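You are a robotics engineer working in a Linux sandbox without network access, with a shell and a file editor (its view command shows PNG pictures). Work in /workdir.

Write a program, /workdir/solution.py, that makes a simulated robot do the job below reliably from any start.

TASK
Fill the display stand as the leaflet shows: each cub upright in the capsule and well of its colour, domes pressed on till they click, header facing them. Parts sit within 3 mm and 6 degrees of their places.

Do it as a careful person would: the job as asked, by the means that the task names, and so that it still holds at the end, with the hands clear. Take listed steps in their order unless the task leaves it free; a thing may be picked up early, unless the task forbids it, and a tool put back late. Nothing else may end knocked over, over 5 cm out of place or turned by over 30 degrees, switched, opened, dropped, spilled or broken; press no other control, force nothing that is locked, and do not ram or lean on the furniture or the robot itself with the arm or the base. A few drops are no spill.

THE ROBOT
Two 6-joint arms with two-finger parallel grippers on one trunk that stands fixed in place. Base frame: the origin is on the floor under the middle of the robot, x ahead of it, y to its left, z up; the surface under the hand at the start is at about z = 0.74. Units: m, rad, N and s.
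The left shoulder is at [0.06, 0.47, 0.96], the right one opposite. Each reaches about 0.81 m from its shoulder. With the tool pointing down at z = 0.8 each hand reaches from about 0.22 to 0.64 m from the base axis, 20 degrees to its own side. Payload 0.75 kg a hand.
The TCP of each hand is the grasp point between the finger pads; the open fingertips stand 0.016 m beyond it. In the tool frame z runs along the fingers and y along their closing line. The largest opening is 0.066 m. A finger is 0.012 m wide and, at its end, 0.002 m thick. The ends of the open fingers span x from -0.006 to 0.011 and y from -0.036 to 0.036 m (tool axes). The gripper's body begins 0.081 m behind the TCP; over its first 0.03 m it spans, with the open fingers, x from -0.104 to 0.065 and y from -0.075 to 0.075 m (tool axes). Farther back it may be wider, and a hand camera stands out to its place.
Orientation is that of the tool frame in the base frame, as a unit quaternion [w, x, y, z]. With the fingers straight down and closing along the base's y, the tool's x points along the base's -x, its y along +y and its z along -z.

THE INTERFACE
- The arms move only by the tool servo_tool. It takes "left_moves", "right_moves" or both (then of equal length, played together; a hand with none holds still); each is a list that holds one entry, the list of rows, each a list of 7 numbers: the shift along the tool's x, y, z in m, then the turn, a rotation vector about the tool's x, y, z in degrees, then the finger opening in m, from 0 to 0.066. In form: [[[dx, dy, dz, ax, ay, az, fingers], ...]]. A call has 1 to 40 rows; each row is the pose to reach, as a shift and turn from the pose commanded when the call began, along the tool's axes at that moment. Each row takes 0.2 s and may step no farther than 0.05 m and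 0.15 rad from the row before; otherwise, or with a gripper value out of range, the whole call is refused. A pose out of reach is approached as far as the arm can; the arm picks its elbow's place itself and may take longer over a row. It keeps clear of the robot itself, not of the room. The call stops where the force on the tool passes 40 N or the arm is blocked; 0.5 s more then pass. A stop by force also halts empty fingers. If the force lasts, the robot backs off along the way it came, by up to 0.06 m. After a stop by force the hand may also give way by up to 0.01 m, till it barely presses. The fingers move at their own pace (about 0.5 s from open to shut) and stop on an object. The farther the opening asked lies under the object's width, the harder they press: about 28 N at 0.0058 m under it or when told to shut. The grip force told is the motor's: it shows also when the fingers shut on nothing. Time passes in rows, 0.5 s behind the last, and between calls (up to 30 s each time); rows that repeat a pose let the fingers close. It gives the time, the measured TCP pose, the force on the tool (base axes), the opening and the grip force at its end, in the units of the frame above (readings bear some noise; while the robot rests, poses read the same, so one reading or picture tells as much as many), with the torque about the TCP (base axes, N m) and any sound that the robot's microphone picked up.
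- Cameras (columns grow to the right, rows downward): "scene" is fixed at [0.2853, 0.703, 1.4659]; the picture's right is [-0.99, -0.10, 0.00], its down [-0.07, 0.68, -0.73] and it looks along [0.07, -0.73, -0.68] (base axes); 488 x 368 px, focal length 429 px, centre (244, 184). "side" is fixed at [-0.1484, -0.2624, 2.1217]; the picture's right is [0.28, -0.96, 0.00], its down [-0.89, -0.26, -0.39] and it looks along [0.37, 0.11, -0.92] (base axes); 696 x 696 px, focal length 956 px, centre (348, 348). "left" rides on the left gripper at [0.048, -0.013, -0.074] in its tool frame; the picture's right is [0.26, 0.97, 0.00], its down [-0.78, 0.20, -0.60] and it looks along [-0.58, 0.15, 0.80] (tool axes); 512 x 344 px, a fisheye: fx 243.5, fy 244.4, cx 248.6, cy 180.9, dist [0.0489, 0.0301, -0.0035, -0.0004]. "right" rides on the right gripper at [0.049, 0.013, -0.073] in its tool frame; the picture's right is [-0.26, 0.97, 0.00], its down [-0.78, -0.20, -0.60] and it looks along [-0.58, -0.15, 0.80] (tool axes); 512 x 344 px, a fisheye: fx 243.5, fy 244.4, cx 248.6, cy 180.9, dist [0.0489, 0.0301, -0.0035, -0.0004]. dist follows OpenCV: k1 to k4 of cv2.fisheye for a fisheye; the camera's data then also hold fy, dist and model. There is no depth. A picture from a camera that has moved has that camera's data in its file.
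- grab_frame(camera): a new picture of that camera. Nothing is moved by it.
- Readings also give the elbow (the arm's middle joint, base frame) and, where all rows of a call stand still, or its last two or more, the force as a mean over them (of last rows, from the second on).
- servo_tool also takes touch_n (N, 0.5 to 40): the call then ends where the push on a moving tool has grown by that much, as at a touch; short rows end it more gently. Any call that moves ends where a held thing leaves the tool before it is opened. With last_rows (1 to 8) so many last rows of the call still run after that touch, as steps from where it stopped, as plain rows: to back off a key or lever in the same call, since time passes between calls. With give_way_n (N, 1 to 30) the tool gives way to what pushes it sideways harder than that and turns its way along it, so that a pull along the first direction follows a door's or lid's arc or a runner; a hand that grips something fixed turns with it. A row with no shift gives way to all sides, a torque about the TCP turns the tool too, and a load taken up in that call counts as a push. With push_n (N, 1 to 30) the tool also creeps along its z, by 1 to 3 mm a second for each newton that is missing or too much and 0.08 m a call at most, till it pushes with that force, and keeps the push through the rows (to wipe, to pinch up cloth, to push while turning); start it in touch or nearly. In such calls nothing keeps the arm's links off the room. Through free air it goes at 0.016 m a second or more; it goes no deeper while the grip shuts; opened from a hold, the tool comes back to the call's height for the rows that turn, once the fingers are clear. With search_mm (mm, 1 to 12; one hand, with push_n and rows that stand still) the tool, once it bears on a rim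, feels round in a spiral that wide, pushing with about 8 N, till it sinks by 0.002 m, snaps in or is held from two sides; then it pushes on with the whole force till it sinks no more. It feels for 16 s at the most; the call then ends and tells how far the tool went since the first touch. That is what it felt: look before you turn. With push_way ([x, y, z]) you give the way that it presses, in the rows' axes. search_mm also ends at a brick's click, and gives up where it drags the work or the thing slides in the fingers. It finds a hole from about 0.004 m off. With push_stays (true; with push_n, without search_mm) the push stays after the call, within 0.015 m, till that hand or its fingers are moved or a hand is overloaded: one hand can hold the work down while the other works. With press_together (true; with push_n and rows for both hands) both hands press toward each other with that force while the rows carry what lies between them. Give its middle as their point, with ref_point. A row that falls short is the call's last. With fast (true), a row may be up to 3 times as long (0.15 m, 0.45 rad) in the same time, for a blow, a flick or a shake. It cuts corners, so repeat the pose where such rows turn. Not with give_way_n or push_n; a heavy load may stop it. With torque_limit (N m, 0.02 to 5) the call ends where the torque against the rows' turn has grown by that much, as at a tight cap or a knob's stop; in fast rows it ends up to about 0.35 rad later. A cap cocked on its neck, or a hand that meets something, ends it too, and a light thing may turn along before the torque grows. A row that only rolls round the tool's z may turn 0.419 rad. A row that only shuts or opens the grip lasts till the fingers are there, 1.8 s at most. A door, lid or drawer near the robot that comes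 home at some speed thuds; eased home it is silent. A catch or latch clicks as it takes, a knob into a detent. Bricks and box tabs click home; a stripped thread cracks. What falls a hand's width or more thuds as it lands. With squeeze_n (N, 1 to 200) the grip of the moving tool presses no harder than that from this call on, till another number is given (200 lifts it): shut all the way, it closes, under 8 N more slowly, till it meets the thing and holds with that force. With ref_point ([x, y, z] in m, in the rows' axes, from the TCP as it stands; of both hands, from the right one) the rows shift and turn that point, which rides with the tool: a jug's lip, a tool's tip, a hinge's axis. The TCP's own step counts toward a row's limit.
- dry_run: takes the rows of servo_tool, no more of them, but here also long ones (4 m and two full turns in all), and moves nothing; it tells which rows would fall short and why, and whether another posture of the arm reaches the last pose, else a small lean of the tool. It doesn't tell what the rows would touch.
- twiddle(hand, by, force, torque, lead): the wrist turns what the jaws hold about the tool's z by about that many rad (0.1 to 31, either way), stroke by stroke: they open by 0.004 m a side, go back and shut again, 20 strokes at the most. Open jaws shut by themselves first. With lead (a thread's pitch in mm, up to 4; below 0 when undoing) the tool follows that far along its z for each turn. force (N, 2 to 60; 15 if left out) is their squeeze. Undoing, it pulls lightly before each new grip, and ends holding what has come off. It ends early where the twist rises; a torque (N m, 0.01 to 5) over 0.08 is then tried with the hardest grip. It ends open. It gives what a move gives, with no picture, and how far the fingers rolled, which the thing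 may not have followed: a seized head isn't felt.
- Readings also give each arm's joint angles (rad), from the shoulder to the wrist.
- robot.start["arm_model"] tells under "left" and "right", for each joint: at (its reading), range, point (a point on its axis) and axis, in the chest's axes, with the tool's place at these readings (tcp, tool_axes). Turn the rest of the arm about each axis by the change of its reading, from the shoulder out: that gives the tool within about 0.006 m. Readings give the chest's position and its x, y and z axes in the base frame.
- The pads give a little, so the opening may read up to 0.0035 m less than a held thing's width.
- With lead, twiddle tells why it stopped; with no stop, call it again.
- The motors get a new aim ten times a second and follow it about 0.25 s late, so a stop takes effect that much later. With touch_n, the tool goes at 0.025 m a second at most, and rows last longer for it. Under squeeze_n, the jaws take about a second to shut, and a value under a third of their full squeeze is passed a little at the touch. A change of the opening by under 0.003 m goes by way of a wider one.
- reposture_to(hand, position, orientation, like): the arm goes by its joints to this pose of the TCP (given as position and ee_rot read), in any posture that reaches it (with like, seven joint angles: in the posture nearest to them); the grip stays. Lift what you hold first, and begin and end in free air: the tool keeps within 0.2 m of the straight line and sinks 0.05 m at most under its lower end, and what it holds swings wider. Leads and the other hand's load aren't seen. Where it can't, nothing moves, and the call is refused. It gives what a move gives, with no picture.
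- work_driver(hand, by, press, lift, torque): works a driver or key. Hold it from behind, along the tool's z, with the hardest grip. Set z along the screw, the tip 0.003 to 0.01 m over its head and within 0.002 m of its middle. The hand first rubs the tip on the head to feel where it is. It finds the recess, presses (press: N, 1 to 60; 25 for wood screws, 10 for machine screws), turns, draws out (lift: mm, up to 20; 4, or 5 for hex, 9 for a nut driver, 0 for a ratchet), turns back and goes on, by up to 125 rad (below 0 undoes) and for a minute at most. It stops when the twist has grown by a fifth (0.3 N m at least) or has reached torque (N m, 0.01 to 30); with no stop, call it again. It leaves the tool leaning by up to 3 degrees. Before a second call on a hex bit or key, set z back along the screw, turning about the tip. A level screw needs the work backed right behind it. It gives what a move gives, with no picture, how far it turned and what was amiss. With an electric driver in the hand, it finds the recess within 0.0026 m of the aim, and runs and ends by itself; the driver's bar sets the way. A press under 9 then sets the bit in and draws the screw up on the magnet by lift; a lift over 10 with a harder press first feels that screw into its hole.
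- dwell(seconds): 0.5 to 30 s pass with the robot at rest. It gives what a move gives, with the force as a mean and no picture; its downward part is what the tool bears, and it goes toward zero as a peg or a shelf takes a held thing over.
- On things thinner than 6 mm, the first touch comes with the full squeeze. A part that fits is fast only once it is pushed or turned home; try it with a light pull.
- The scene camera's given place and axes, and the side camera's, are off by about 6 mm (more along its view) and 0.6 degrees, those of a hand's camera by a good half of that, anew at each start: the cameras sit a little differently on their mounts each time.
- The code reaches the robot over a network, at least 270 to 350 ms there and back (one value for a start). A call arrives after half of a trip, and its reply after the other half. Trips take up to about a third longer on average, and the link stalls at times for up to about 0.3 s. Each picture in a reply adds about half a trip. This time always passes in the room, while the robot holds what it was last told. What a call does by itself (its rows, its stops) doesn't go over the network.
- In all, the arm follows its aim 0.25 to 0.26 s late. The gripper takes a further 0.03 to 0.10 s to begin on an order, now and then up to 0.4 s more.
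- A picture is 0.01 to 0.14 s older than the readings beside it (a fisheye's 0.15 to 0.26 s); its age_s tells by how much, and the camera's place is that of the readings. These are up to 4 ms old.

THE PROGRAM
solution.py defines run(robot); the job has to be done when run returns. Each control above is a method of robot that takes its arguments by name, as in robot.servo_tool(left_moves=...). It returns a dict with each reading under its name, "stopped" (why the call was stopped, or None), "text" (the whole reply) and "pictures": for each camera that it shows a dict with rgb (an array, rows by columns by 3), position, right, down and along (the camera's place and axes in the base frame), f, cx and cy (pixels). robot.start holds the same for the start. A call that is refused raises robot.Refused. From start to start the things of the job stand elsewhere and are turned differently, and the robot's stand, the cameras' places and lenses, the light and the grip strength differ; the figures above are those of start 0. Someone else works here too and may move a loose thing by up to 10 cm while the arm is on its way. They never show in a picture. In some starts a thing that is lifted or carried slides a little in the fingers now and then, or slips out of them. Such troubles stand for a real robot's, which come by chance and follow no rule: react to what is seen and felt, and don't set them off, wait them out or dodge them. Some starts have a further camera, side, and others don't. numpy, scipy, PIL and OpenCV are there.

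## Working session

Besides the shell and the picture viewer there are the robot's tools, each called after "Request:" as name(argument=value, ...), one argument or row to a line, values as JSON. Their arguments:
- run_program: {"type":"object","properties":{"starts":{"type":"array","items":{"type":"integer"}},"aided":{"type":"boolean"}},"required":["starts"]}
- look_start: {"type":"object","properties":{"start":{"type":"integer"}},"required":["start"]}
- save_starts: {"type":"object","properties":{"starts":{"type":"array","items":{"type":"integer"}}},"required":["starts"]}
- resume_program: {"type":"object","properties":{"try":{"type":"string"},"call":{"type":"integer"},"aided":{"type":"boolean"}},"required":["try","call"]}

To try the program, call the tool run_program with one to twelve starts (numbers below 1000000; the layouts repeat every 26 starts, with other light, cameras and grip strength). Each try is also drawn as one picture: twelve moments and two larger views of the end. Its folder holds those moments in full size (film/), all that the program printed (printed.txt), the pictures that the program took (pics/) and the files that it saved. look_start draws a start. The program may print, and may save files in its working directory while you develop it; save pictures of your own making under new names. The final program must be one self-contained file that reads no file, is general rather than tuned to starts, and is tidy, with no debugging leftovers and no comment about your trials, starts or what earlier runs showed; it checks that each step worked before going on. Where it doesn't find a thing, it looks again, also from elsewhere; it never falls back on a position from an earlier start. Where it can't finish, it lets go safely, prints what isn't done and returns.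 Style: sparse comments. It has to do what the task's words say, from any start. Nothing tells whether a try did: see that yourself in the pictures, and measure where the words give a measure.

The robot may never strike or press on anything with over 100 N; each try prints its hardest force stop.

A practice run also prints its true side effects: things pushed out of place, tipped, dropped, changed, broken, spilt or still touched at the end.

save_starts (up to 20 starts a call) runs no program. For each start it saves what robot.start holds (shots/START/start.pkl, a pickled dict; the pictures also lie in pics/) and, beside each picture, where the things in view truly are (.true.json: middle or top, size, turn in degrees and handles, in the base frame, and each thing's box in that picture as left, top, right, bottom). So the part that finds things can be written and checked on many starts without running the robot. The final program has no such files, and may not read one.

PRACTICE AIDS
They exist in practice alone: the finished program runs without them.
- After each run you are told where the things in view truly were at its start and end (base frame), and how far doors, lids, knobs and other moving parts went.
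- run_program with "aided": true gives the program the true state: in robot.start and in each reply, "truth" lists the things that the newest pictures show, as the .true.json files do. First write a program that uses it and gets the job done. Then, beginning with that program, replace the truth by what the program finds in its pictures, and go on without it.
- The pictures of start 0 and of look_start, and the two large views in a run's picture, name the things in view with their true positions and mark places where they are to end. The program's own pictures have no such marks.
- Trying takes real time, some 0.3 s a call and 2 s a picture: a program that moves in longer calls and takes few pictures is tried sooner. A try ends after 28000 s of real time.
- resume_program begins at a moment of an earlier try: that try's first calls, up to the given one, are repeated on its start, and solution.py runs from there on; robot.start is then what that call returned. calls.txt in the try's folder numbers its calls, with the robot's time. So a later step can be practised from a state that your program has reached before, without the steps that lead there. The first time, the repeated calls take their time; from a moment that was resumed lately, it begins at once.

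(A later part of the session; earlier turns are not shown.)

View /workdir/v/m0.png

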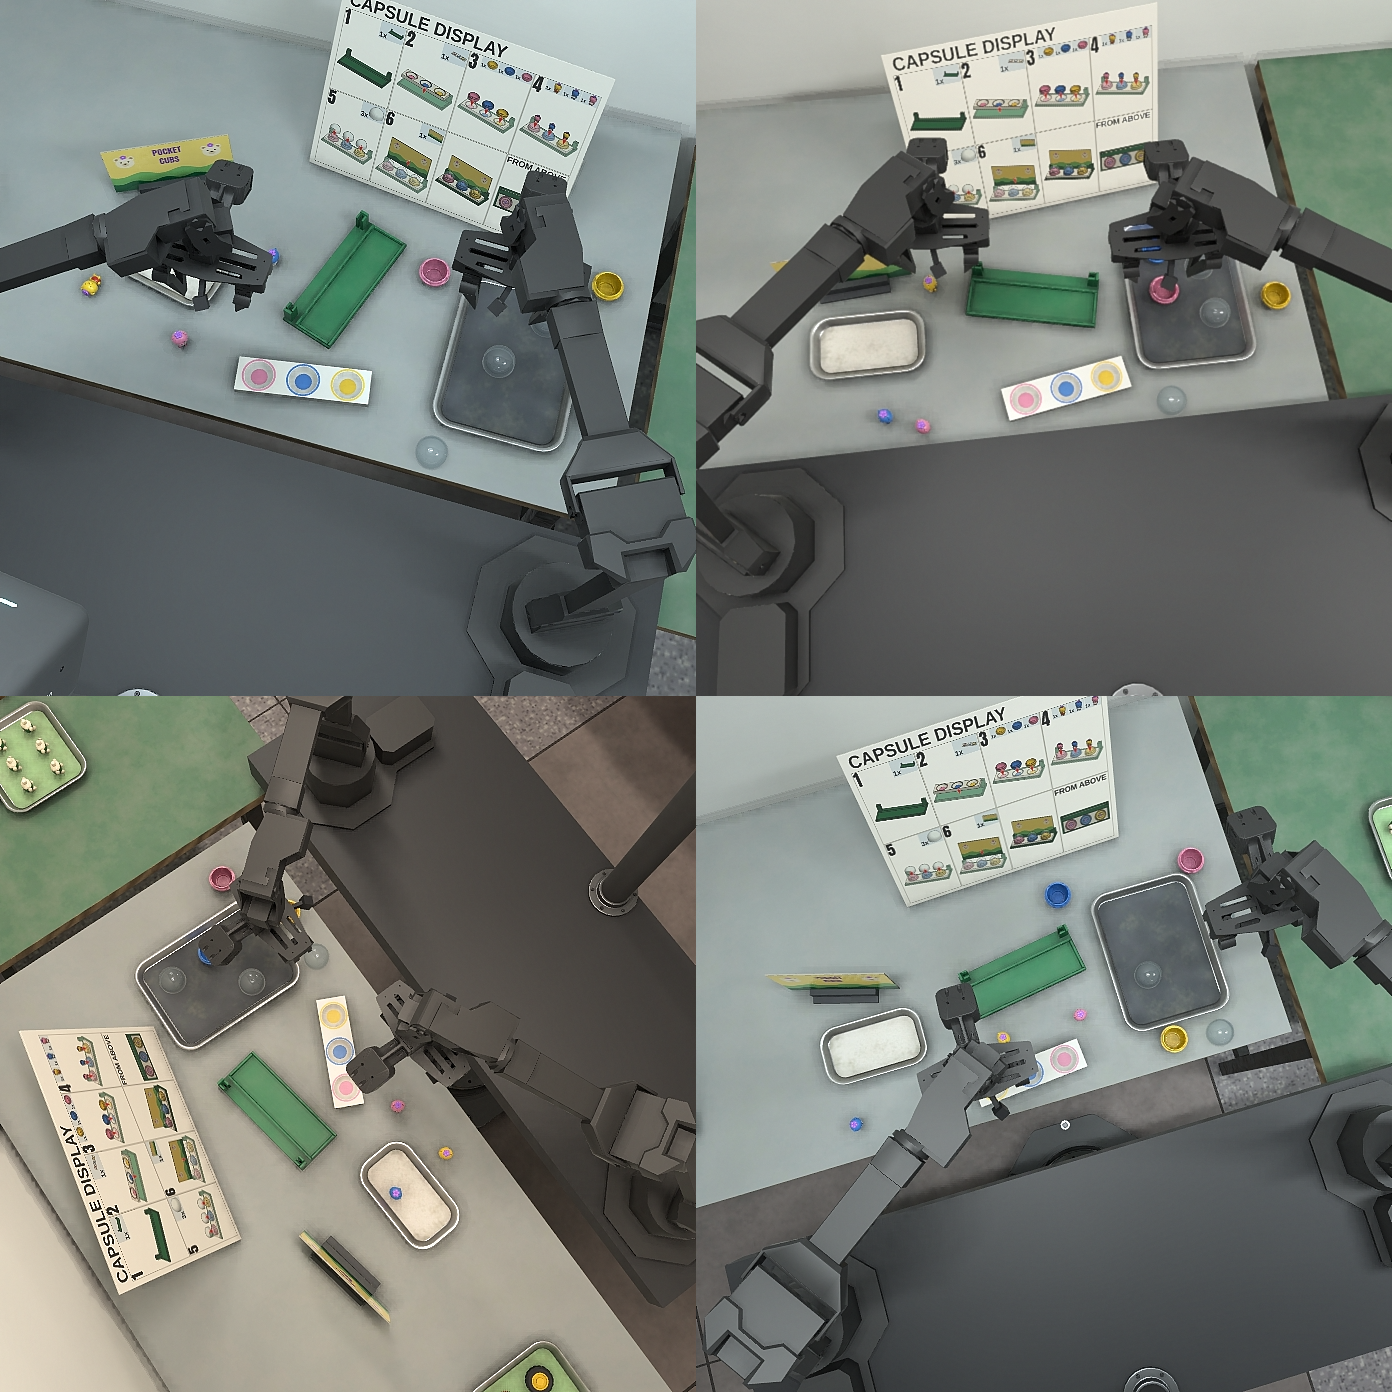

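View /workdir/v/leaf.png

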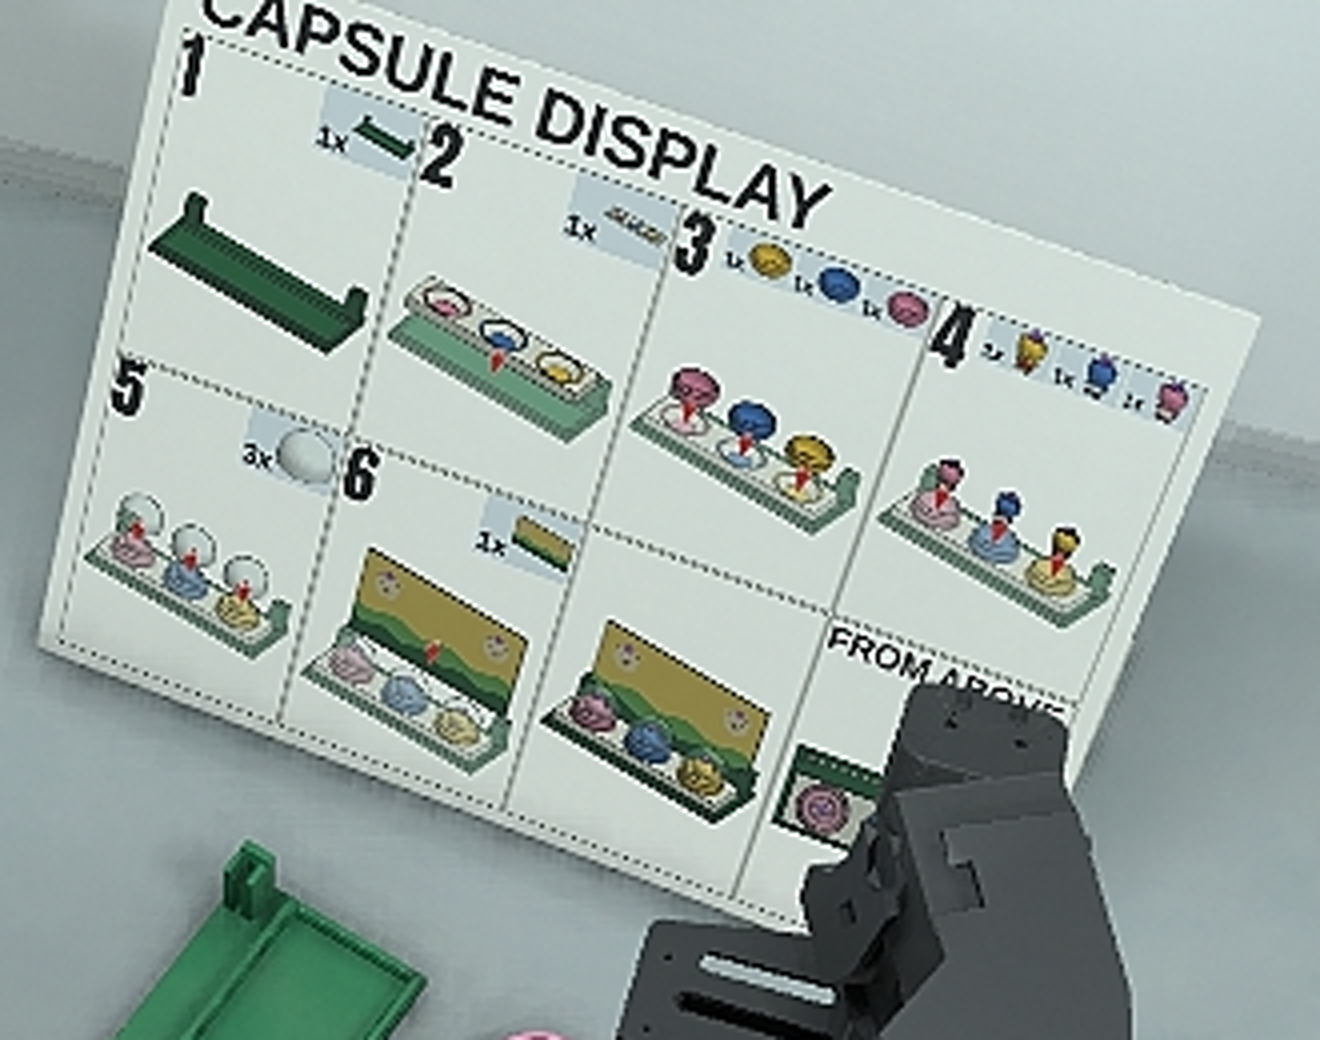

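```bash
cd /workdir; cat > tools/truth.py <<'E'
import json,glob,pickle
def truth(i):
    out={}
    for f in glob.glob(f'/workdir/shots/{i}/pics/*.true.json'):
        for t in json.load(open(f))['things']:
            out[(t['name'],tuple(t['centre']))]=t
    return sorted(out.values(),key=lambda t:t['name'])
def start(i): return pickle.load(open(f'/workdir/shots/{i}/start.pkl','rb'))
E
python3 -c "
import sys; sys.path.insert(0,'tools')
from truth import *
import collections
d=collections.defaultdict(list)
for i in range(26):
    for t in truth(i): d[t['name']].append((i,t))
for n,l in d.items():
    print(n, set(tuple(t['size']) for i,t in l))
    print('  '+' | '.join('%d: %.3f %.3f %.3f y%d t%d'%(i,*t['centre'],t['yaw'],t['tilt']) for i,t in l))
print([i for i in range(40) if 'side' not in start(i)['pictures']])
"
```

```text
blue capsule cup {(0.049, 0.049, 0.023)}
  0: 0.381 -0.489 0.751 y-74 t0 | 1: 0.485 -0.151 0.755 y-90 t0 | 2: 0.438 -0.354 0.755 y103 t0 | 3: 0.644 -0.101 0.751 y-85 t0 | 4: 0.443 0.007 0.751 y44 t0 | 5: 0.621 -0.426 0.751 y-168 t0 | 6: 0.440 -0.146 0.755 y-46 t0 | 7: 0.497 -0.535 0.751 y121 t0 | 8: 0.586 0.015 0.751 y91 t0 | 9: 0.490 -0.300 0.755 y12 t0 | 10: 0.651 -0.294 0.751 y85 t0 | 11: 0.493 -0.360 0.755 y-137 t0 | 12: 0.483 -0.355 0.755 y-130 t0 | 13: 0.480 -0.196 0.751 y-166 t0 | 14: 0.618 -0.327 0.751 y-116 t0 | 15: 0.455 -0.273 0.755 y92 t0 | 16: 0.318 -0.485 0.751 y-128 t0 | 17: 0.532 -0.240 0.751 y-172 t0 | 18: 0.300 -0.210 0.751 y-110 t0 | 19: 0.259 -0.105 0.751 y-88 t0 | 20: 0.375 -0.436 0.751 y-56 t0 | 21: 0.567 -0.307 0.751 y-43 t0 | 22: 0.615 -0.161 0.751 y72 t0 | 23: 0.399 -0.191 0.755 y-171 t0 | 24: 0.329 -0.163 0.751 y103 t0 | 25: 0.241 -0.300 0.755 y-111 t0
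blue cub {(0.026, 0.021, 0.036)}
  0: 0.501 0.056 0.758 y168 t0 | 1: 0.243 0.324 0.758 y-130 t0 | 2: 0.419 0.203 0.762 y-82 t0 | 3: 0.342 0.364 0.758 y161 t0 | 4: 0.323 0.236 0.758 y107 t0 | 5: 0.439 0.299 0.762 y-173 t0 | 6: 0.351 0.224 0.758 y107 t0 | 7: 0.394 0.165 0.762 y99 t0 | 8: 0.630 0.333 0.758 y106 t0 | 9: 0.416 0.363 0.758 y-161 t0 | 10: 0.679 0.330 0.758 y-57 t0 | 11: 0.235 0.145 0.758 y1 t0 | 12: 0.405 0.223 0.762 y75 t0 | 13: 0.309 0.240 0.758 y-37 t0 | 14: 0.673 0.229 0.758 y-168 t0 | 15: 0.573 0.036 0.758 y-129 t0 | 16: 0.594 0.171 0.758 y172 t0 | 17: 0.476 0.282 0.758 y-2 t0 | 18: 0.225 0.114 0.758 y-88 t0 | 19: 0.618 0.201 0.758 y-178 t0 | 20: 0.532 0.157 0.758 y3 t0 | 21: 0.274 0.077 0.758 y-118 t0 | 22: 0.514 0.177 0.762 y3 t0 | 23: 0.621 0.201 0.758 y116 t0 | 24: 0.297 0.341 0.758 y-76 t0 | 25: 0.422 0.216 0.758 y-85 t0
capsule dome {(0.05, 0.05, 0.03)}
  0: 0.263 -0.267 0.755 y142 t0 | 0: 0.430 -0.331 0.759 y171 t0 | 0: 0.516 -0.388 0.759 y-90 t0 | 1: 0.363 -0.232 0.759 y149 t0 | 1: 0.222 -0.134 0.755 y105 t0 | 1: 0.453 -0.222 0.759 y-90 t0 | 2: 0.282 -0.236 0.755 y-129 t0 | 2: 0.409 -0.265 0.759 y113 t0 | 2: 0.527 -0.354 0.759 y-91 t0 | 3: 0.316 -0.311 0.755 y67 t0 | 3: 0.519 -0.379 0.755 y51 t0 | 3: 0.454 -0.217 0.759 y-108 t0 | 4: 0.361 0.108 0.755 y-156 t0 | 4: 0.585 -0.108 0.759 y131 t0 | 4: 0.396 -0.275 0.755 y-72 t0 | 5: 0.277 -0.204 0.755 y-105 t0 | 5: 0.377 -0.162 0.755 y142 t0 | 5: 0.363 -0.267 0.759 y-106 t0 | 6: 0.261 -0.148 0.755 y170 t0 | 6: 0.357 -0.246 0.759 y167 t0 | 6: 0.707 -0.299 0.755 y-176 t0 | 7: 0.296 -0.237 0.755 y57 t0 | 7: 0.440 -0.438 0.759 y-90 t0 | 7: 0.368 -0.401 0.759 y170 t0 | 8: 0.522 -0.225 0.759 y81 t0 | 8: 0.439 -0.154 0.759 y-75 t0 | 8: 0.312 -0.331 0.755 y-118 t0 | 9: 0.299 -0.294 0.755 y62 t0 | 9: 0.492 -0.486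 0.755 y149 t0 | 9: 0.693 -0.350 0.755 y77 t0 | 10: 0.286 -0.085 0.755 y57 t0 | 10: 0.366 -0.249 0.759 y-18 t0 | 10: 0.573 -0.060 0.755 y21 t0 | 11: 0.366 -0.153 0.755 y-58 t0 | 11: 0.227 -0.290 0.755 y-20 t0 | 11: 0.487 -0.144 0.755 y-96 t0 | 12: 0.334 -0.274 0.759 y35 t0 | 12: 0.590 -0.100 0.755 y-68 t0 | 12: 0.669 -0.422 0.755 y140 t0 | 13: 0.260 -0.373 0.755 y106 t0 | 13: 0.336 -0.482 0.755 y176 t0 | 13: 0.516 -0.354 0.759 y22 t0 | 14: 0.396 -0.440 0.755 y122 t0 | 14: 0.305 -0.346 0.759 y-1 t0 | 14: 0.290 -0.133 0.755 y74 t0 | 15: 0.521 -0.096 0.755 y26 t0 | 15: 0.384 -0.306 0.759 y13 t0 | 15: 0.337 -0.381 0.755 y75 t0 | 16: 0.221 -0.307 0.755 y113 t0 | 16: 0.304 -0.401 0.759 y-70 t0 | 16: 0.414 -0.482 0.755 y-166 t0 | 17: 0.619 -0.249 0.755 y-118 t0 | 17: 0.393 -0.536 0.755 y156 t0 | 17: 0.456 -0.438 0.759 y-5 t0 | 18: 0.423 -0.487 0.755 y-171 t0 | 18: 0.217 -0.263 0.755 y-85 t0 | 18: 0.518 -0.182 0.755 y-50 t0 | 19: 0.592 -0.095 0.755 y-62 t0 | 19: 0.597 -0.359 0.755 y-112 t0 | 19: 0.496 -0.385 0.755 y-106 t0 | 20: 0.364 -0.338 0.759 y-90 t0 | 20: 0.307 -0.148 0.755 y139 t0 | 20: 0.486 -0.360 0.759 y-96 t0 | 21: 0.283 -0.460 0.755 y-88 t0 | 21: 0.451 -0.434 0.759 y-176 t0 | 21: 0.550 -0.495 0.759 y159 t0 | 22: 0.458 -0.175 0.755 y109 t0 | 22: 0.529 -0.288 0.759 y145 t0 | 22: 0.608 -0.337 0.759 y-15 t0 | 23: 0.272 -0.018 0.755 y-58 t0 | 23: 0.427 -0.067 0.759 y-69 t0 | 23: 0.593 0.065 0.755 y1 t0 | 24: 0.376 -0.354 0.759 y-98 t0 | 24: 0.587 -0.109 0.755 y154 t0 | 24: 0.490 -0.380 0.759 y-101 t0 | 25: 0.358 -0.124 0.755 y-146 t0 | 25: 0.313 -0.217 0.759 y-75 t0 | 25: 0.471 -0.056 0.755 y-38 t0
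capsule tray {(0.2, 0.27, 0.016)}
  0: 0.440 -0.350 0.748 y-90 t0 | 1: 0.409 -0.189 0.748 y-90 t0 | 2: 0.452 -0.315 0.748 y-91 t0 | 3: 0.490 -0.250 0.748 y-90 t0 | 4: 0.490 -0.150 0.748 y-90 t0 | 5: 0.440 -0.300 0.748 y-90 t0 | 6: 0.440 -0.200 0.748 y-90 t0 | 7: 0.440 -0.400 0.748 y-90 t0 | 8: 0.440 -0.200 0.748 y-90 t0 | 9: 0.490 -0.350 0.748 y-90 t0 | 10: 0.440 -0.200 0.748 y-90 t0 | 11: 0.403 -0.329 0.748 y-86 t0 | 12: 0.409 -0.337 0.748 y-94 t0 | 13: 0.440 -0.350 0.748 y-90 t0 | 14: 0.390 -0.300 0.748 y-90 t0 | 15: 0.390 -0.250 0.748 y-90 t0 | 16: 0.390 -0.350 0.748 y-90 t0 | 17: 0.490 -0.400 0.748 y-90 t0 | 18: 0.390 -0.350 0.748 y-90 t0 | 19: 0.440 -0.250 0.748 y-90 t0 | 20: 0.440 -0.300 0.748 y-90 t0 | 21: 0.461 -0.431 0.748 y-91 t0 | 22: 0.511 -0.336 0.748 y-94 t0 | 23: 0.471 -0.131 0.748 y-93 t0 | 24: 0.456 -0.326 0.748 y-98 t0 | 25: 0.340 -0.250 0.748 y-90 t0
cub tray {(0.19, 0.11, 0.016)}
  0: 0.454 0.213 0.748 y-103 t0 | 1: 0.370 0.350 0.748 y-90 t0 | 2: 0.401 0.220 0.748 y-87 t0 | 3: 0.470 0.300 0.748 y-90 t0 | 4: 0.470 0.400 0.748 y-90 t0 | 5: 0.408 0.251 0.748 y-86 t0 | 6: 0.420 0.350 0.748 y-90 t0 | 7: 0.421 0.180 0.748 y-84 t0 | 8: 0.329 0.309 0.748 y-82 t0 | 9: 0.470 0.200 0.748 y-90 t0 | 10: 0.420 0.350 0.748 y-90 t0 | 11: 0.370 0.250 0.748 y-90 t0 | 12: 0.420 0.201 0.748 y-106 t0 | 13: 0.420 0.200 0.748 y-90 t0 | 14: 0.370 0.250 0.748 y-90 t0 | 15: 0.370 0.300 0.748 y-90 t0 | 16: 0.361 0.195 0.748 y-88 t0 | 17: 0.470 0.150 0.748 y-90 t0 | 18: 0.371 0.221 0.748 y-94 t0 | 19: 0.420 0.300 0.748 y-90 t0 | 20: 0.420 0.250 0.748 y-90 t0 | 21: 0.420 0.150 0.748 y-90 t0 | 22: 0.494 0.240 0.748 y-85 t0 | 23: 0.420 0.450 0.748 y-90 t0 | 24: 0.394 0.298 0.748 y-65 t0 | 25: 0.320 0.300 0.748 y-90 t0
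display stand {(0.22, 0.089, 0.038)}
  0: 0.499 -0.067 0.759 y-19 t0 | 1: 0.427 0.070 0.759 y-102 t0 | 2: 0.506 -0.041 0.759 y-80 t0 | 3: 0.523 0.003 0.759 y-81 t0 | 4: 0.555 0.171 0.759 y-123 t0 | 5: 0.489 0.004 0.759 y50 t0 | 6: 0.472 0.090 0.759 y-90 t0 | 7: 0.430 -0.146 0.759 y89 t0 | 8: 0.465 0.119 0.759 y-90 t0 | 9: 0.515 -0.025 0.759 y-88 t0 | 10: 0.457 0.126 0.759 y-86 t0 | 11: 0.450 0.009 0.759 y46 t0 | 12: 0.424 -0.063 0.759 y-107 t0 | 13: 0.487 -0.016 0.759 y176 t0 | 14: 0.498 -0.037 0.759 y92 t0 | 15: 0.406 0.041 0.759 y-89 t0 | 16: 0.415 -0.003 0.759 y-170 t0 | 17: 0.499 -0.078 0.759 y102 t0 | 18: 0.403 -0.051 0.759 y-86 t0 | 19: 0.445 0.037 0.759 y-94 t0 | 20: 0.470 -0.019 0.759 y-85 t0 | 21: 0.451 -0.099 0.759 y-87 t0 | 22: 0.558 -0.004 0.759 y45 t0 | 23: 0.491 0.167 0.759 y92 t0 | 24: 0.438 -0.004 0.759 y-88 t0 | 25: 0.366 0.039 0.759 y-84 t0
header card {(0.2, 0.003, 0.11)}
  0: 0.597 0.255 0.801 y-64 t2 | 1: 0.487 0.373 0.801 y-86 t2 | 2: 0.570 0.261 0.801 y-79 t2 | 3: 0.589 0.323 0.801 y-106 t2 | 4: 0.586 0.470 0.801 y-102 t2 | 5: 0.561 0.296 0.801 y-61 t2 | 6: 0.602 0.325 0.801 y-86 t2 | 7: 0.566 0.074 0.801 y-95 t2 | 8: 0.554 0.349 0.801 y-112 t2 | 9: 0.643 0.186 0.801 y-120 t2 | 10: 0.536 0.387 0.801 y-91 t2 | 11: 0.522 0.243 0.801 y-90 t2 | 12: 0.561 0.215 0.801 y-102 t2 | 13: 0.588 0.235 0.801 y-77 t2 | 14: 0.533 0.302 0.801 y-91 t2 | 15: 0.575 0.321 0.801 y-103 t2 | 16: 0.504 0.206 0.801 y-74 t2 | 17: 0.663 0.146 0.801 y-92 t2 | 18: 0.532 0.204 0.801 y-79 t2 | 19: 0.541 0.305 0.801 y-105 t2 | 20: 0.646 0.246 0.801 y-112 t2 | 21: 0.578 0.077 0.801 y-87 t2 | 22: 0.615 0.273 0.801 y-100 t2 | 23: 0.560 0.485 0.801 y-102 t2 | 24: 0.638 0.280 0.801 y-81 t2 | 25: 0.482 0.307 0.801 y-88 t2
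pink capsule cup {(0.049, 0.049, 0.023)}
  0: 0.548 -0.200 0.751 y-144 t0 | 1: 0.409 -0.151 0.755 y-90 t0 | 2: 0.340 -0.464 0.751 y71 t0 | 3: 0.637 -0.357 0.751 y-26 t0 | 4: 0.497 -0.294 0.751 y84 t0 | 5: 0.525 -0.163 0.751 y-1 t0 | 6: 0.574 -0.073 0.751 y-62 t0 | 7: 0.389 -0.330 0.756 y-73 t0 | 8: 0.565 0.117 0.751 y164 t0 | 9: 0.354 -0.178 0.751 y-18 t0 | 10: 0.462 -0.336 0.751 y95 t0 | 11: 0.231 -0.175 0.751 y0 t0 | 12: 0.486 -0.272 0.755 y101 t0 | 13: 0.574 -0.229 0.751 y35 t0 | 14: 0.494 -0.326 0.755 y-51 t0 | 15: 0.311 -0.197 0.755 y129 t0 | 16: 0.441 -0.163 0.751 y33 t0 | 17: 0.331 -0.413 0.751 y-24 t0 | 18: 0.375 -0.408 0.755 y-67 t0 | 19: 0.512 -0.192 0.755 y93 t0 | 20: 0.440 -0.262 0.755 y-90 t0 | 21: 0.338 -0.270 0.751 y12 t0 | 22: 0.329 -0.178 0.751 y106 t0 | 23: 0.543 -0.141 0.755 y151 t0 | 24: 0.457 -0.198 0.751 y-26 t0 | 25: 0.413 -0.228 0.755 y-110 t0
pink cub {(0.026, 0.021, 0.036)}
  0: 0.327 0.148 0.758 y-54 t0 | 1: 0.221 0.264 0.758 y34 t0 | 2: 0.326 0.082 0.758 y153 t0 | 3: 0.418 -0.075 0.758 y96 t0 | 4: 0.685 0.486 0.758 y-60 t0 | 5: 0.264 -0.012 0.758 y92 t0 | 6: 0.570 0.068 0.758 y157 t0 | 7: 0.527 -0.071 0.758 y18 t0 | 8: 0.316 0.366 0.762 y-10 t0 | 9: 0.630 0.001 0.758 y-162 t0 | 10: 0.469 0.486 0.758 y3 t0 | 11: 0.252 0.282 0.758 y-159 t0 | 12: 0.286 0.102 0.758 y-9 t0 | 13: 0.290 0.318 0.758 y-136 t0 | 14: 0.407 0.030 0.758 y-141 t0 | 15: 0.441 0.457 0.758 y-90 t0 | 16: 0.343 0.196 0.762 y-157 t0 | 17: 0.734 0.187 0.758 y-180 t0 | 18: 0.475 0.336 0.758 y41 t0 | 19: 0.600 0.022 0.758 y28 t0 | 20: 0.582 0.037 0.758 y63 t0 | 21: 0.507 0.161 0.758 y28 t0 | 22: 0.352 0.204 0.758 y-173 t0 | 23: 0.289 0.480 0.758 y-148 t0 | 24: 0.548 -0.026 0.758 y146 t0 | 25: 0.210 0.203 0.758 y-95 t0
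well insert {(0.204, 0.054, 0.014)}
  0: 0.317 -0.052 0.747 y-81 t0 | 1: 0.260 0.033 0.747 y-80 t0 | 2: 0.351 -0.062 0.747 y-116 t0 | 3: 0.343 0.042 0.747 y95 t0 | 4: 0.348 0.384 0.747 y-96 t0 | 5: 0.333 0.003 0.747 y-94 t0 | 6: 0.320 0.040 0.747 y-132 t0 | 7: 0.327 -0.074 0.747 y-83 t0 | 8: 0.341 0.037 0.747 y-100 t0 | 9: 0.356 0.018 0.747 y-91 t0 | 10: 0.310 0.071 0.747 y58 t0 | 11: 0.263 -0.013 0.747 y-89 t0 | 12: 0.288 -0.090 0.747 y97 t0 | 13: 0.308 -0.029 0.747 y82 t0 | 14: 0.261 0.026 0.747 y-97 t0 | 15: 0.259 0.063 0.747 y118 t0 | 16: 0.240 -0.025 0.747 y95 t0 | 17: 0.358 -0.113 0.747 y107 t0 | 18: 0.247 -0.054 0.747 y-91 t0 | 19: 0.305 0.053 0.747 y103 t0 | 20: 0.312 0.037 0.747 y95 t0 | 21: 0.335 -0.110 0.747 y-88 t0 | 22: 0.370 -0.015 0.747 y-93 t0 | 23: 0.371 0.159 0.747 y87 t0 | 24: 0.302 0.024 0.747 y-80 t0 | 25: 0.232 0.008 0.747 y-93 t0
yellow capsule cup {(0.049, 0.049, 0.023)}
  0: 0.599 -0.467 0.751 y86 t0 | 1: 0.380 -0.338 0.751 y-67 t0 | 2: 0.278 -0.337 0.751 y-167 t0 | 3: 0.327 -0.225 0.751 y-16 t0 | 4: 0.298 -0.139 0.751 y-150 t0 | 5: 0.365 -0.367 0.755 y-47 t0 | 6: 0.364 -0.162 0.755 y-90 t0 | 7: 0.561 -0.223 0.751 y-162 t0 | 8: 0.454 -0.046 0.751 y32 t0 | 9: 0.352 -0.485 0.751 y-12 t0 | 10: 0.259 -0.260 0.751 y179 t0 | 11: 0.316 -0.267 0.755 y-51 t0 | 12: 0.527 -0.491 0.751 y160 t0 | 13: 0.362 -0.372 0.755 y-76 t0 | 14: 0.378 -0.259 0.755 y-180 t0 | 15: 0.211 -0.224 0.751 y96 t0 | 16: 0.322 -0.189 0.751 y99 t0 | 17: 0.525 -0.428 0.755 y87 t0 | 18: 0.452 -0.309 0.755 y-144 t0 | 19: 0.412 -0.233 0.755 y66 t0 | 20: 0.440 -0.174 0.751 y-175 t0 | 21: 0.433 -0.289 0.751 y-92 t0 | 22: 0.439 -0.329 0.755 y94 t0 | 23: 0.284 -0.159 0.751 y-12 t0 | 24: 0.297 -0.284 0.751 y97 t0 | 25: 0.307 -0.384 0.751 y-78 t0
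yellow cub {(0.026, 0.021, 0.036)}
  0: 0.379 0.318 0.750 y78 t83 | 1: 0.464 0.240 0.758 y-5 t0 | 2: 0.305 0.198 0.758 y-46 t0 | 3: 0.415 0.070 0.758 y-146 t0 | 4: 0.387 0.532 0.758 y-162 t0 | 5: 0.379 0.258 0.762 y-105 t0 | 6: 0.584 0.138 0.758 y-18 t0 | 7: 0.484 0.040 0.758 y46 t0 | 8: 0.473 0.475 0.758 y52 t0 | 9: 0.482 0.356 0.758 y149 t0 | 10: 0.577 0.075 0.758 y167 t0 | 11: 0.280 0.184 0.758 y-65 t0 | 12: 0.590 0.051 0.758 y29 t0 | 13: 0.497 0.127 0.758 y179 t0 | 14: 0.499 0.142 0.758 y-139 t0 | 15: 0.474 0.187 0.758 y15 t0 | 16: 0.410 0.091 0.758 y77 t0 | 17: 0.575 0.069 0.758 y-13 t0 | 18: 0.338 0.218 0.762 y93 t0 | 19: 0.313 0.189 0.758 y24 t0 | 20: 0.304 0.299 0.758 y-56 t0 | 21: 0.532 0.241 0.758 y-51 t0 | 22: 0.764 0.267 0.758 y-110 t0 | 23: 0.396 0.611 0.758 y-15 t0 | 24: 0.545 0.115 0.758 y142 t0 | 25: 0.492 0.154 0.758 y10 t0
card holder {(0.12, 0.052, 0.024)}
  1: 0.485 0.372 0.752 y-86 t0 | 3: 0.588 0.324 0.752 y-106 t0 | 4: 0.585 0.470 0.752 y-102 t0 | 5: 0.559 0.296 0.752 y-61 t0 | 6: 0.600 0.325 0.752 y-86 t0 | 7: 0.565 0.074 0.752 y-95 t0 | 8: 0.553 0.350 0.752 y-112 t0 | 9: 0.642 0.187 0.752 y-120 t0 | 10: 0.535 0.387 0.752 y-91 t0 | 11: 0.520 0.243 0.752 y-90 t0 | 12: 0.560 0.216 0.752 y-102 t0 | 13: 0.586 0.235 0.752 y-77 t0 | 14: 0.531 0.302 0.752 y-91 t0 | 15: 0.573 0.321 0.752 y-103 t0 | 16: 0.502 0.205 0.752 y-74 t0 | 17: 0.661 0.146 0.752 y-92 t0 | 18: 0.530 0.204 0.752 y-79 t0 | 19: 0.539 0.305 0.752 y-105 t0 | 20: 0.645 0.246 0.752 y-112 t0 | 21: 0.577 0.077 0.752 y-87 t0 | 23: 0.558 0.485 0.752 y-102 t0 | 24: 0.637 0.280 0.752 y-81 t0 | 25: 0.481 0.307 0.752 y-88 t0
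leaflet {(0.42, 0.193, 0.265)}
  1: 0.694 0.042 0.873 y-83 t0 | 2: 0.740 -0.115 0.873 y-101 t0 | 4: 0.812 0.114 0.873 y-83 t0 | 5: 0.773 -0.058 0.873 y-101 t0 | 10: 0.761 0.065 0.873 y-90 t0 | 11: 0.676 -0.083 0.873 y-89 t0 | 14: 0.669 -0.064 0.873 y-89 t0 | 15: 0.721 0.019 0.873 y-88 t0 | 16: 0.701 -0.163 0.873 y-92 t0 | 17: 0.782 -0.225 0.873 y-94 t0 | 18: 0.685 -0.127 0.873 y-91 t0 | 20: 0.760 -0.128 0.873 y-83 t0 | 23: 0.768 0.219 0.873 y-92 t0 | 25: 0.631 -0.092 0.873 y-87 t0
[]
```

Request:
look_start(
  start=5,
)

```text
time: 0.0
left_position: [0.3955, 0.1301, 0.9711]
left_ee_rot: [-0.009, 0.003, 1.0, 0.007]
left_force: [1.0, 0.3, -0.6]
left_wrist_torque: [0.05, -0.04, -0.01]
left_finger_gap: 0.066
left_grip_force: 0.0
left_joint angles: [0.791, 0.45, 0.0, 1.232, 0.002, 1.482, 0.785]
left_elbow: [0.1891, 0.3366, 1.2019]
right_position: [0.3236, -0.1412, 1.0431]
right_ee_rot: [-0.007, -0.003, 1.0, -0.009]
right_force: [0.0, -0.3, -0.3]
right_wrist_torque: [-0.03, 0.03, 0.0]
right_finger_gap: 0.0659
right_grip_force: 0.0
right_joint angles: [0.895, 0.227, 0.0, 1.33, 0.0, 1.606, 0.888]
right_elbow: [0.1392, -0.3704, 1.2387]
chest position: [-0.0002, -0.0001, 0.9599]
chest axes: [[1.0, -0.0002, 0.0], [0.0002, 1.0, 0.0], [0.0, 0.0, 1.0]]
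pictures: runs/003_start5/pics/000_scene.png, runs/003_start5/pics/000_right.png, runs/003_start5/pics/000_left.png, runs/003_start5/pics/000_side.png
```

```bash
cd /workdir; python3 -c "
import cv2,numpy as np
for g in range(3):
    ims=[cv2.imread(f'shots/{i}/pics/000_side.png') for i in range(4+g*9,4+g*9+9)]
    ims=[cv2.resize(i,(600,600),interpolation=cv2.INTER_AREA) for i in ims]
    for k,i in enumerate(ims): cv2.putText(i,str(4+g*9+k),(5,590),0,1,(0,0,255),2)
    cv2.imwrite(f'v/m{g}.png',np.vstack([np.hstack(ims[k*3:k*3+3]) for k in range(3)]))
"
```

```text
(no output)
```

View /workdir/v/m0.png

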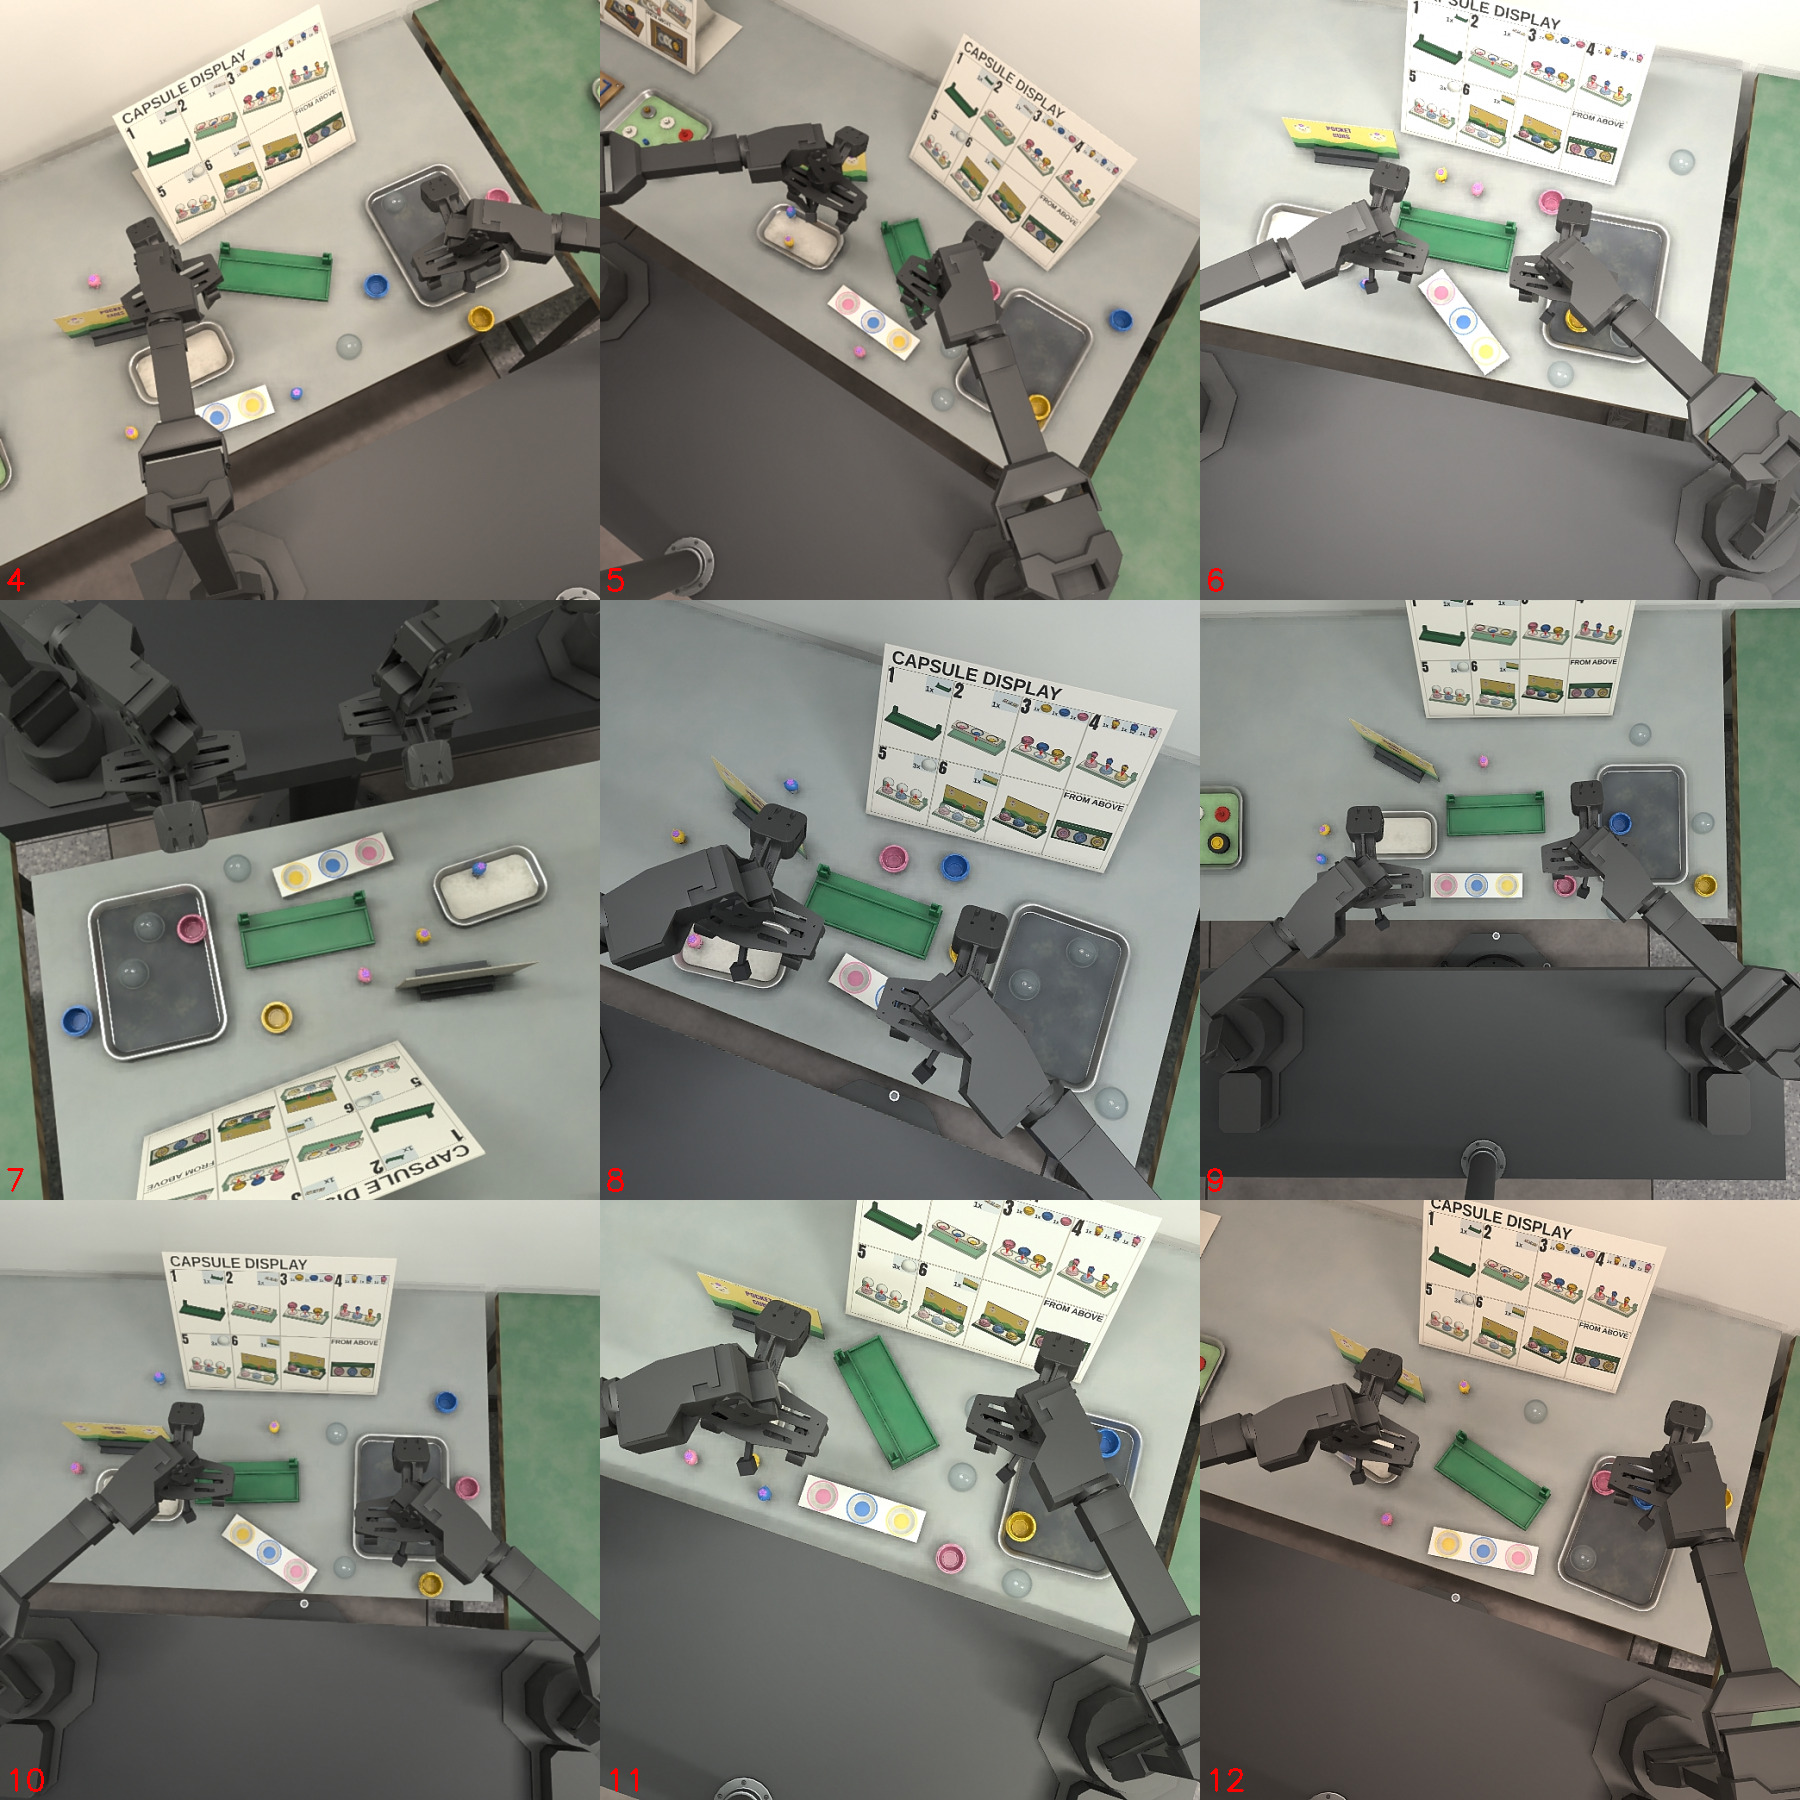

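```bash
cd /workdir; cat > solution.py <<'E'
import numpy as np, time
from scipy.spatial.transform import Rotation as Rot

def q2R(q): return Rot.from_quat([q[1],q[2],q[3],q[0]]).as_matrix()
def down(yaw, pitch=0):
    return Rot.from_euler('z',yaw,degrees=True).as_matrix()@np.diag([-1.,1,-1])@Rot.from_euler('y',pitch,degrees=True).as_matrix()

class Arm:
    def __init__(s,robot,h):
        s.r=robot; s.h=h; s.p=np.array(robot.start[h+'_position']); s.R=q2R(robot.start[h+'_ee_rot']); s.g=0.066
    def go(s,p,R,g=None,step=0.03,hold=1,**kw):
        g=s.g if g is None else g
        d=s.R.T@(np.array(p)-s.p); rv=Rot.from_matrix(s.R.T@R).as_rotvec()
        n=max(1,int(np.ceil(max(np.linalg.norm(d)/step,np.linalg.norm(rv)/0.13))))
        rows=[[*(d*k/n),*np.degrees(rv*k/n),g] for k in list(range(1,n+1))+[n]*hold]
        t=time.time()
        o=s.r.servo_tool(**{s.h+'_moves':[[[float(x) for x in r] for r in rows]]},**kw)
        s.p=np.array(p,float); s.R=R; s.g=g
        e=np.array(o[s.h+'_position'])-s.p
        er=np.degrees(Rot.from_matrix(q2R(o[s.h+'_ee_rot'])@R.T).as_rotvec())
        print('go',s.h,np.round(p,3),'err',np.round(e*1000,1),np.round(er,1),o['stopped'],list(o.get('pictures',{})),o['time'],round(time.time()-t,1), o[s.h+'_joint angles'], o[s.h+'_force'])
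        return o

def run(robot):
    print([m for m in dir(robot) if not m.startswith('_')])
    T={t['name']:t for t in robot.start['truth']}
    L=Arm(robot,'left'); Rr=Arm(robot,'right')
    o=L.go(L.p+[0,0.05,0],down(0))
    print(o['text']); print(o.keys())
    o=robot.grab_frame(camera='left'); print(o['text']); print(o.keys())
    print(robot.dry_run(left_moves=[[[0,0,0.1,0,0,0,0.06],[-0.5,0,0.1,0,0,0,0.06]]]))
    def look(A,name,yaw,h,pitch=0,off=(0,0,0)):
        c=np.array(T[name]['centre'])+off
        A.go([c[0],c[1],max(A.p[2],0.85)],down(yaw,pitch))
        A.go([c[0],c[1],0.74+h],down(yaw,pitch))
        o=robot.grab_frame(camera=A.h)
    Rr.go([0.35,-0.35,1.0],down(0))
    look(L,'blue cub',0,0.12); look(L,'blue cub',0,0.06); look(L,'blue cub',-90,0.06)
    look(L,'well insert',0,0.12); look(L,'well insert',0,0.05);
    look(L,'display stand',0,0.14); look(L,'display stand',0,0.06); look(L,'display stand',0,0.06,off=(0,0.08,0)); look(L,'display stand',-90,0.07,off=(0,-0.06,0));
    L.go([0.35,0.3,1.0],down(0))
    look(L,'header card',0,0.2,off=(-0.03,0,0))
    look(Rr,'pink capsule cup',0,0.12); look(Rr,'pink capsule cup',0,0.05)
    look(Rr,'capsule dome',0,0.12); look(Rr,'capsule dome',0,0.06)
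E
```

```text
(no output)
```

Request:
run_program(
  starts=[9],
  aided=true,
)

```text
start 9: the program ran to its end; ended at 72 s after 47 calls; force stops 2, the hardest at 40 N; side effects: none; picture: runs/004_start9/film.png
truly, at the start (base frame, m): display stand middle [0.515, -0.025, 0.759], turned -88.0 degrees; well insert middle [0.356, 0.018, 0.747], turned -91.0 degrees; header card middle [0.643, 0.186, 0.801], turned -120.0 degrees; pink capsule cup middle [0.354, -0.178, 0.751], turned -18.0 degrees; pink cub middle [0.63, 0.001, 0.758], turned -162.0 degrees; blue capsule cup middle [0.49, -0.3, 0.755], turned 12.0 degrees; blue cub middle [0.416, 0.363, 0.758], turned -161.0 degrees; yellow capsule cup middle [0.352, -0.485, 0.751], turned -12.0 degrees; yellow cub middle [0.482, 0.356, 0.758], turned 149.0 degrees; capsule dome middle [0.299, -0.294, 0.755], turned 62.0 degrees; capsule dome middle [0.492, -0.486, 0.755], turned 149.0 degrees; capsule dome middle [0.693, -0.35, 0.755], turned 77.0 degrees; capsule tray middle [0.49, -0.35, 0.748], turned -90.0 degrees; cub tray middle [0.47, 0.2, 0.748], turned -90.0 degrees; card holder middle [0.642, 0.187, 0.752], turned -120.0 degrees
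truly, at the end (base frame, m): display stand middle [0.515, -0.025, 0.759], turned -88.0 degrees; well insert middle [0.356, 0.018, 0.747], turned -91.0 degrees; header card middle [0.643, 0.186, 0.801], turned -120.0 degrees; pink capsule cup middle [0.354, -0.178, 0.751], turned -18.0 degrees; pink cub middle [0.63, 0.001, 0.758], turned -162.0 degrees; blue capsule cup middle [0.49, -0.3, 0.755], turned 12.0 degrees; blue cub middle [0.416, 0.363, 0.758], turned -161.0 degrees; yellow capsule cup middle [0.352, -0.485, 0.751], turned -12.0 degrees; yellow cub middle [0.482, 0.356, 0.758], turned 149.0 degrees; capsule dome middle [0.299, -0.294, 0.755], turned 62.0 degrees; capsule dome middle [0.492, -0.486, 0.755], turned 149.0 degrees; capsule dome middle [0.693, -0.35, 0.755], turned 77.0 degrees; capsule tray middle [0.49, -0.35, 0.748], turned -90.0 degrees; cub tray middle [0.47, 0.2, 0.748], turned -90.0 degrees; leaflet middle [0.833, -0.079, 0.873], turned -90.0 degrees; card holder middle [0.642, 0.187, 0.752], turned -120.0 degrees
0.007, 1.183, 0.82] [12.3, -14.6, -2.4]
go left [0.515 0.055 0.8  ] err [-74.2  10.6   2.7] [-3.9 -3.2  0.6] None [] 39.4 0.8 [0.813, 0.831, 0.0, 1.14, 0.007, 1.084, 0.819] [1.7, -1.7, 3.1]
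go left [ 0.515 -0.085  0.85 ] err [-72.8  65.6  13.9] [-6.5 -2.7 34.6] None [] 42.8 1.1 [0.908, 1.183, 0.0, 0.241, -0.002, 1.597, -0.061] [-7.3, 8.8, 12.9]
go left [ 0.515 -0.085  0.81 ] err [-69.8  61.4  68.7] [-8.8 -3.5 34.4] stopped in row 3 (left hand): the force on the tool passed its limit at 40 N (the readings are from after the stop); the commanded pose is now the measured one [] 44.2 0.7 [0.909, 1.133, 0.0, 0.295, -0.003, 1.552, -0.061] [-5.3, 7.1, -0.5]
go left [0.35 0.3  1.  ] err [-271.2  -80.4    0.6] [-9.7 -4.7 34.4] None [] 49.1 1.6 [1.597, -0.429, 0.0, 2.204, -0.136, 1.236, 2.234] [1.6, -6.5, 1.8]
go left [0.613 0.186 1.   ] err [-262.2   93.    22.2] [-9.9 -3.3 34.6] None [] 52.2 1.4 [0.539, -0.136, 0.0, 1.862, 0.077, 1.251, 1.127] [-7.8, 2.7, -4.1]
go left [0.613 0.186 0.94 ] err [-250.7   84.7   30.6] [-10.6  -3.8  35. ] None [] 53.9 0.7 [0.545, -0.058, 0.0, 1.957, 0.08, 1.065, 1.124] [0.8, -0.9, 4.7]
go right [ 0.354 -0.178  1.   ] err [ 0.  -0.9 -1.3] [-0.3  0.2 -0.1] None [] 56.8 0.8 [0.78, 0.202, 0.0, 1.515, 0.0, 1.433, 0.782] [-6.9, -7.6, -3.5]
go right [ 0.354 -0.178  0.86 ] err [2.2 2.3 4.7] [ 0.2 -0.3 -0.2] None [] 58.9 0.7 [0.784, 0.354, 0.0, 1.763, -0.002, 1.018, 0.787] [1.2, 0.0, 3.8]
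go right [ 0.354 -0.178  0.86 ] err [1.9 2.1 4.3] [ 0.2 -0.3 -0.2] None [] 60.8 0.7 [0.784, 0.356, 0.0, 1.765, -0.002, 1.018, 0.787] [1.3, 0.1, 3.4]
go right [ 0.354 -0.178  0.79 ] err [3.  3.3 5.5] [ 0.2 -0.3 -0.2] None [] 62.5 0.7 [0.784, 0.494, 0.0, 1.81, -0.002, 0.833, 0.787] [1.5, 1.5, 3.5]
go right [ 0.693 -0.35   0.85 ] err [-49.   29.6  19. ] [ 0.7 -1.9 -0.2] None [] 66.5 1.3 [0.25, 1.164, 0.0, 0.257, 0.003, 1.684, 0.253] [-23.6, -5.6, 14.9]
go right [ 0.693 -0.35   0.86 ] err [-51.4  29.   -6.6] [ 0.3 -0.3 -0.2] None [] 67.8 0.7 [0.25, 1.218, 0.0, 0.201, 0.003, 1.714, 0.253] [-1.1, 0.7, 3.1]
go right [ 0.693 -0.35   0.86 ] err [-52.2  28.5  -8.5] [ 0.3 -0.1 -0.2] None [] 69.6 0.4 [0.25, 1.218, 0.0, 0.209, 0.003, 1.712, 0.251] [-0.1, -0.4, 3.5]
go right [ 0.693 -0.35   0.8  ] err [-45.7  30.1  17.7] [ 0.7 -1.9 -0.2] stopped in row 3 (right hand): the force on the tool passed its limit at 40 N (the readings are from after the stop); the commanded pose is now the measured one [] 71.7 0.7 [0.25, 1.164, 0.0, 0.429, 0.003, 1.511, 0.251] [-2.5, -0.2, -2.0]
```

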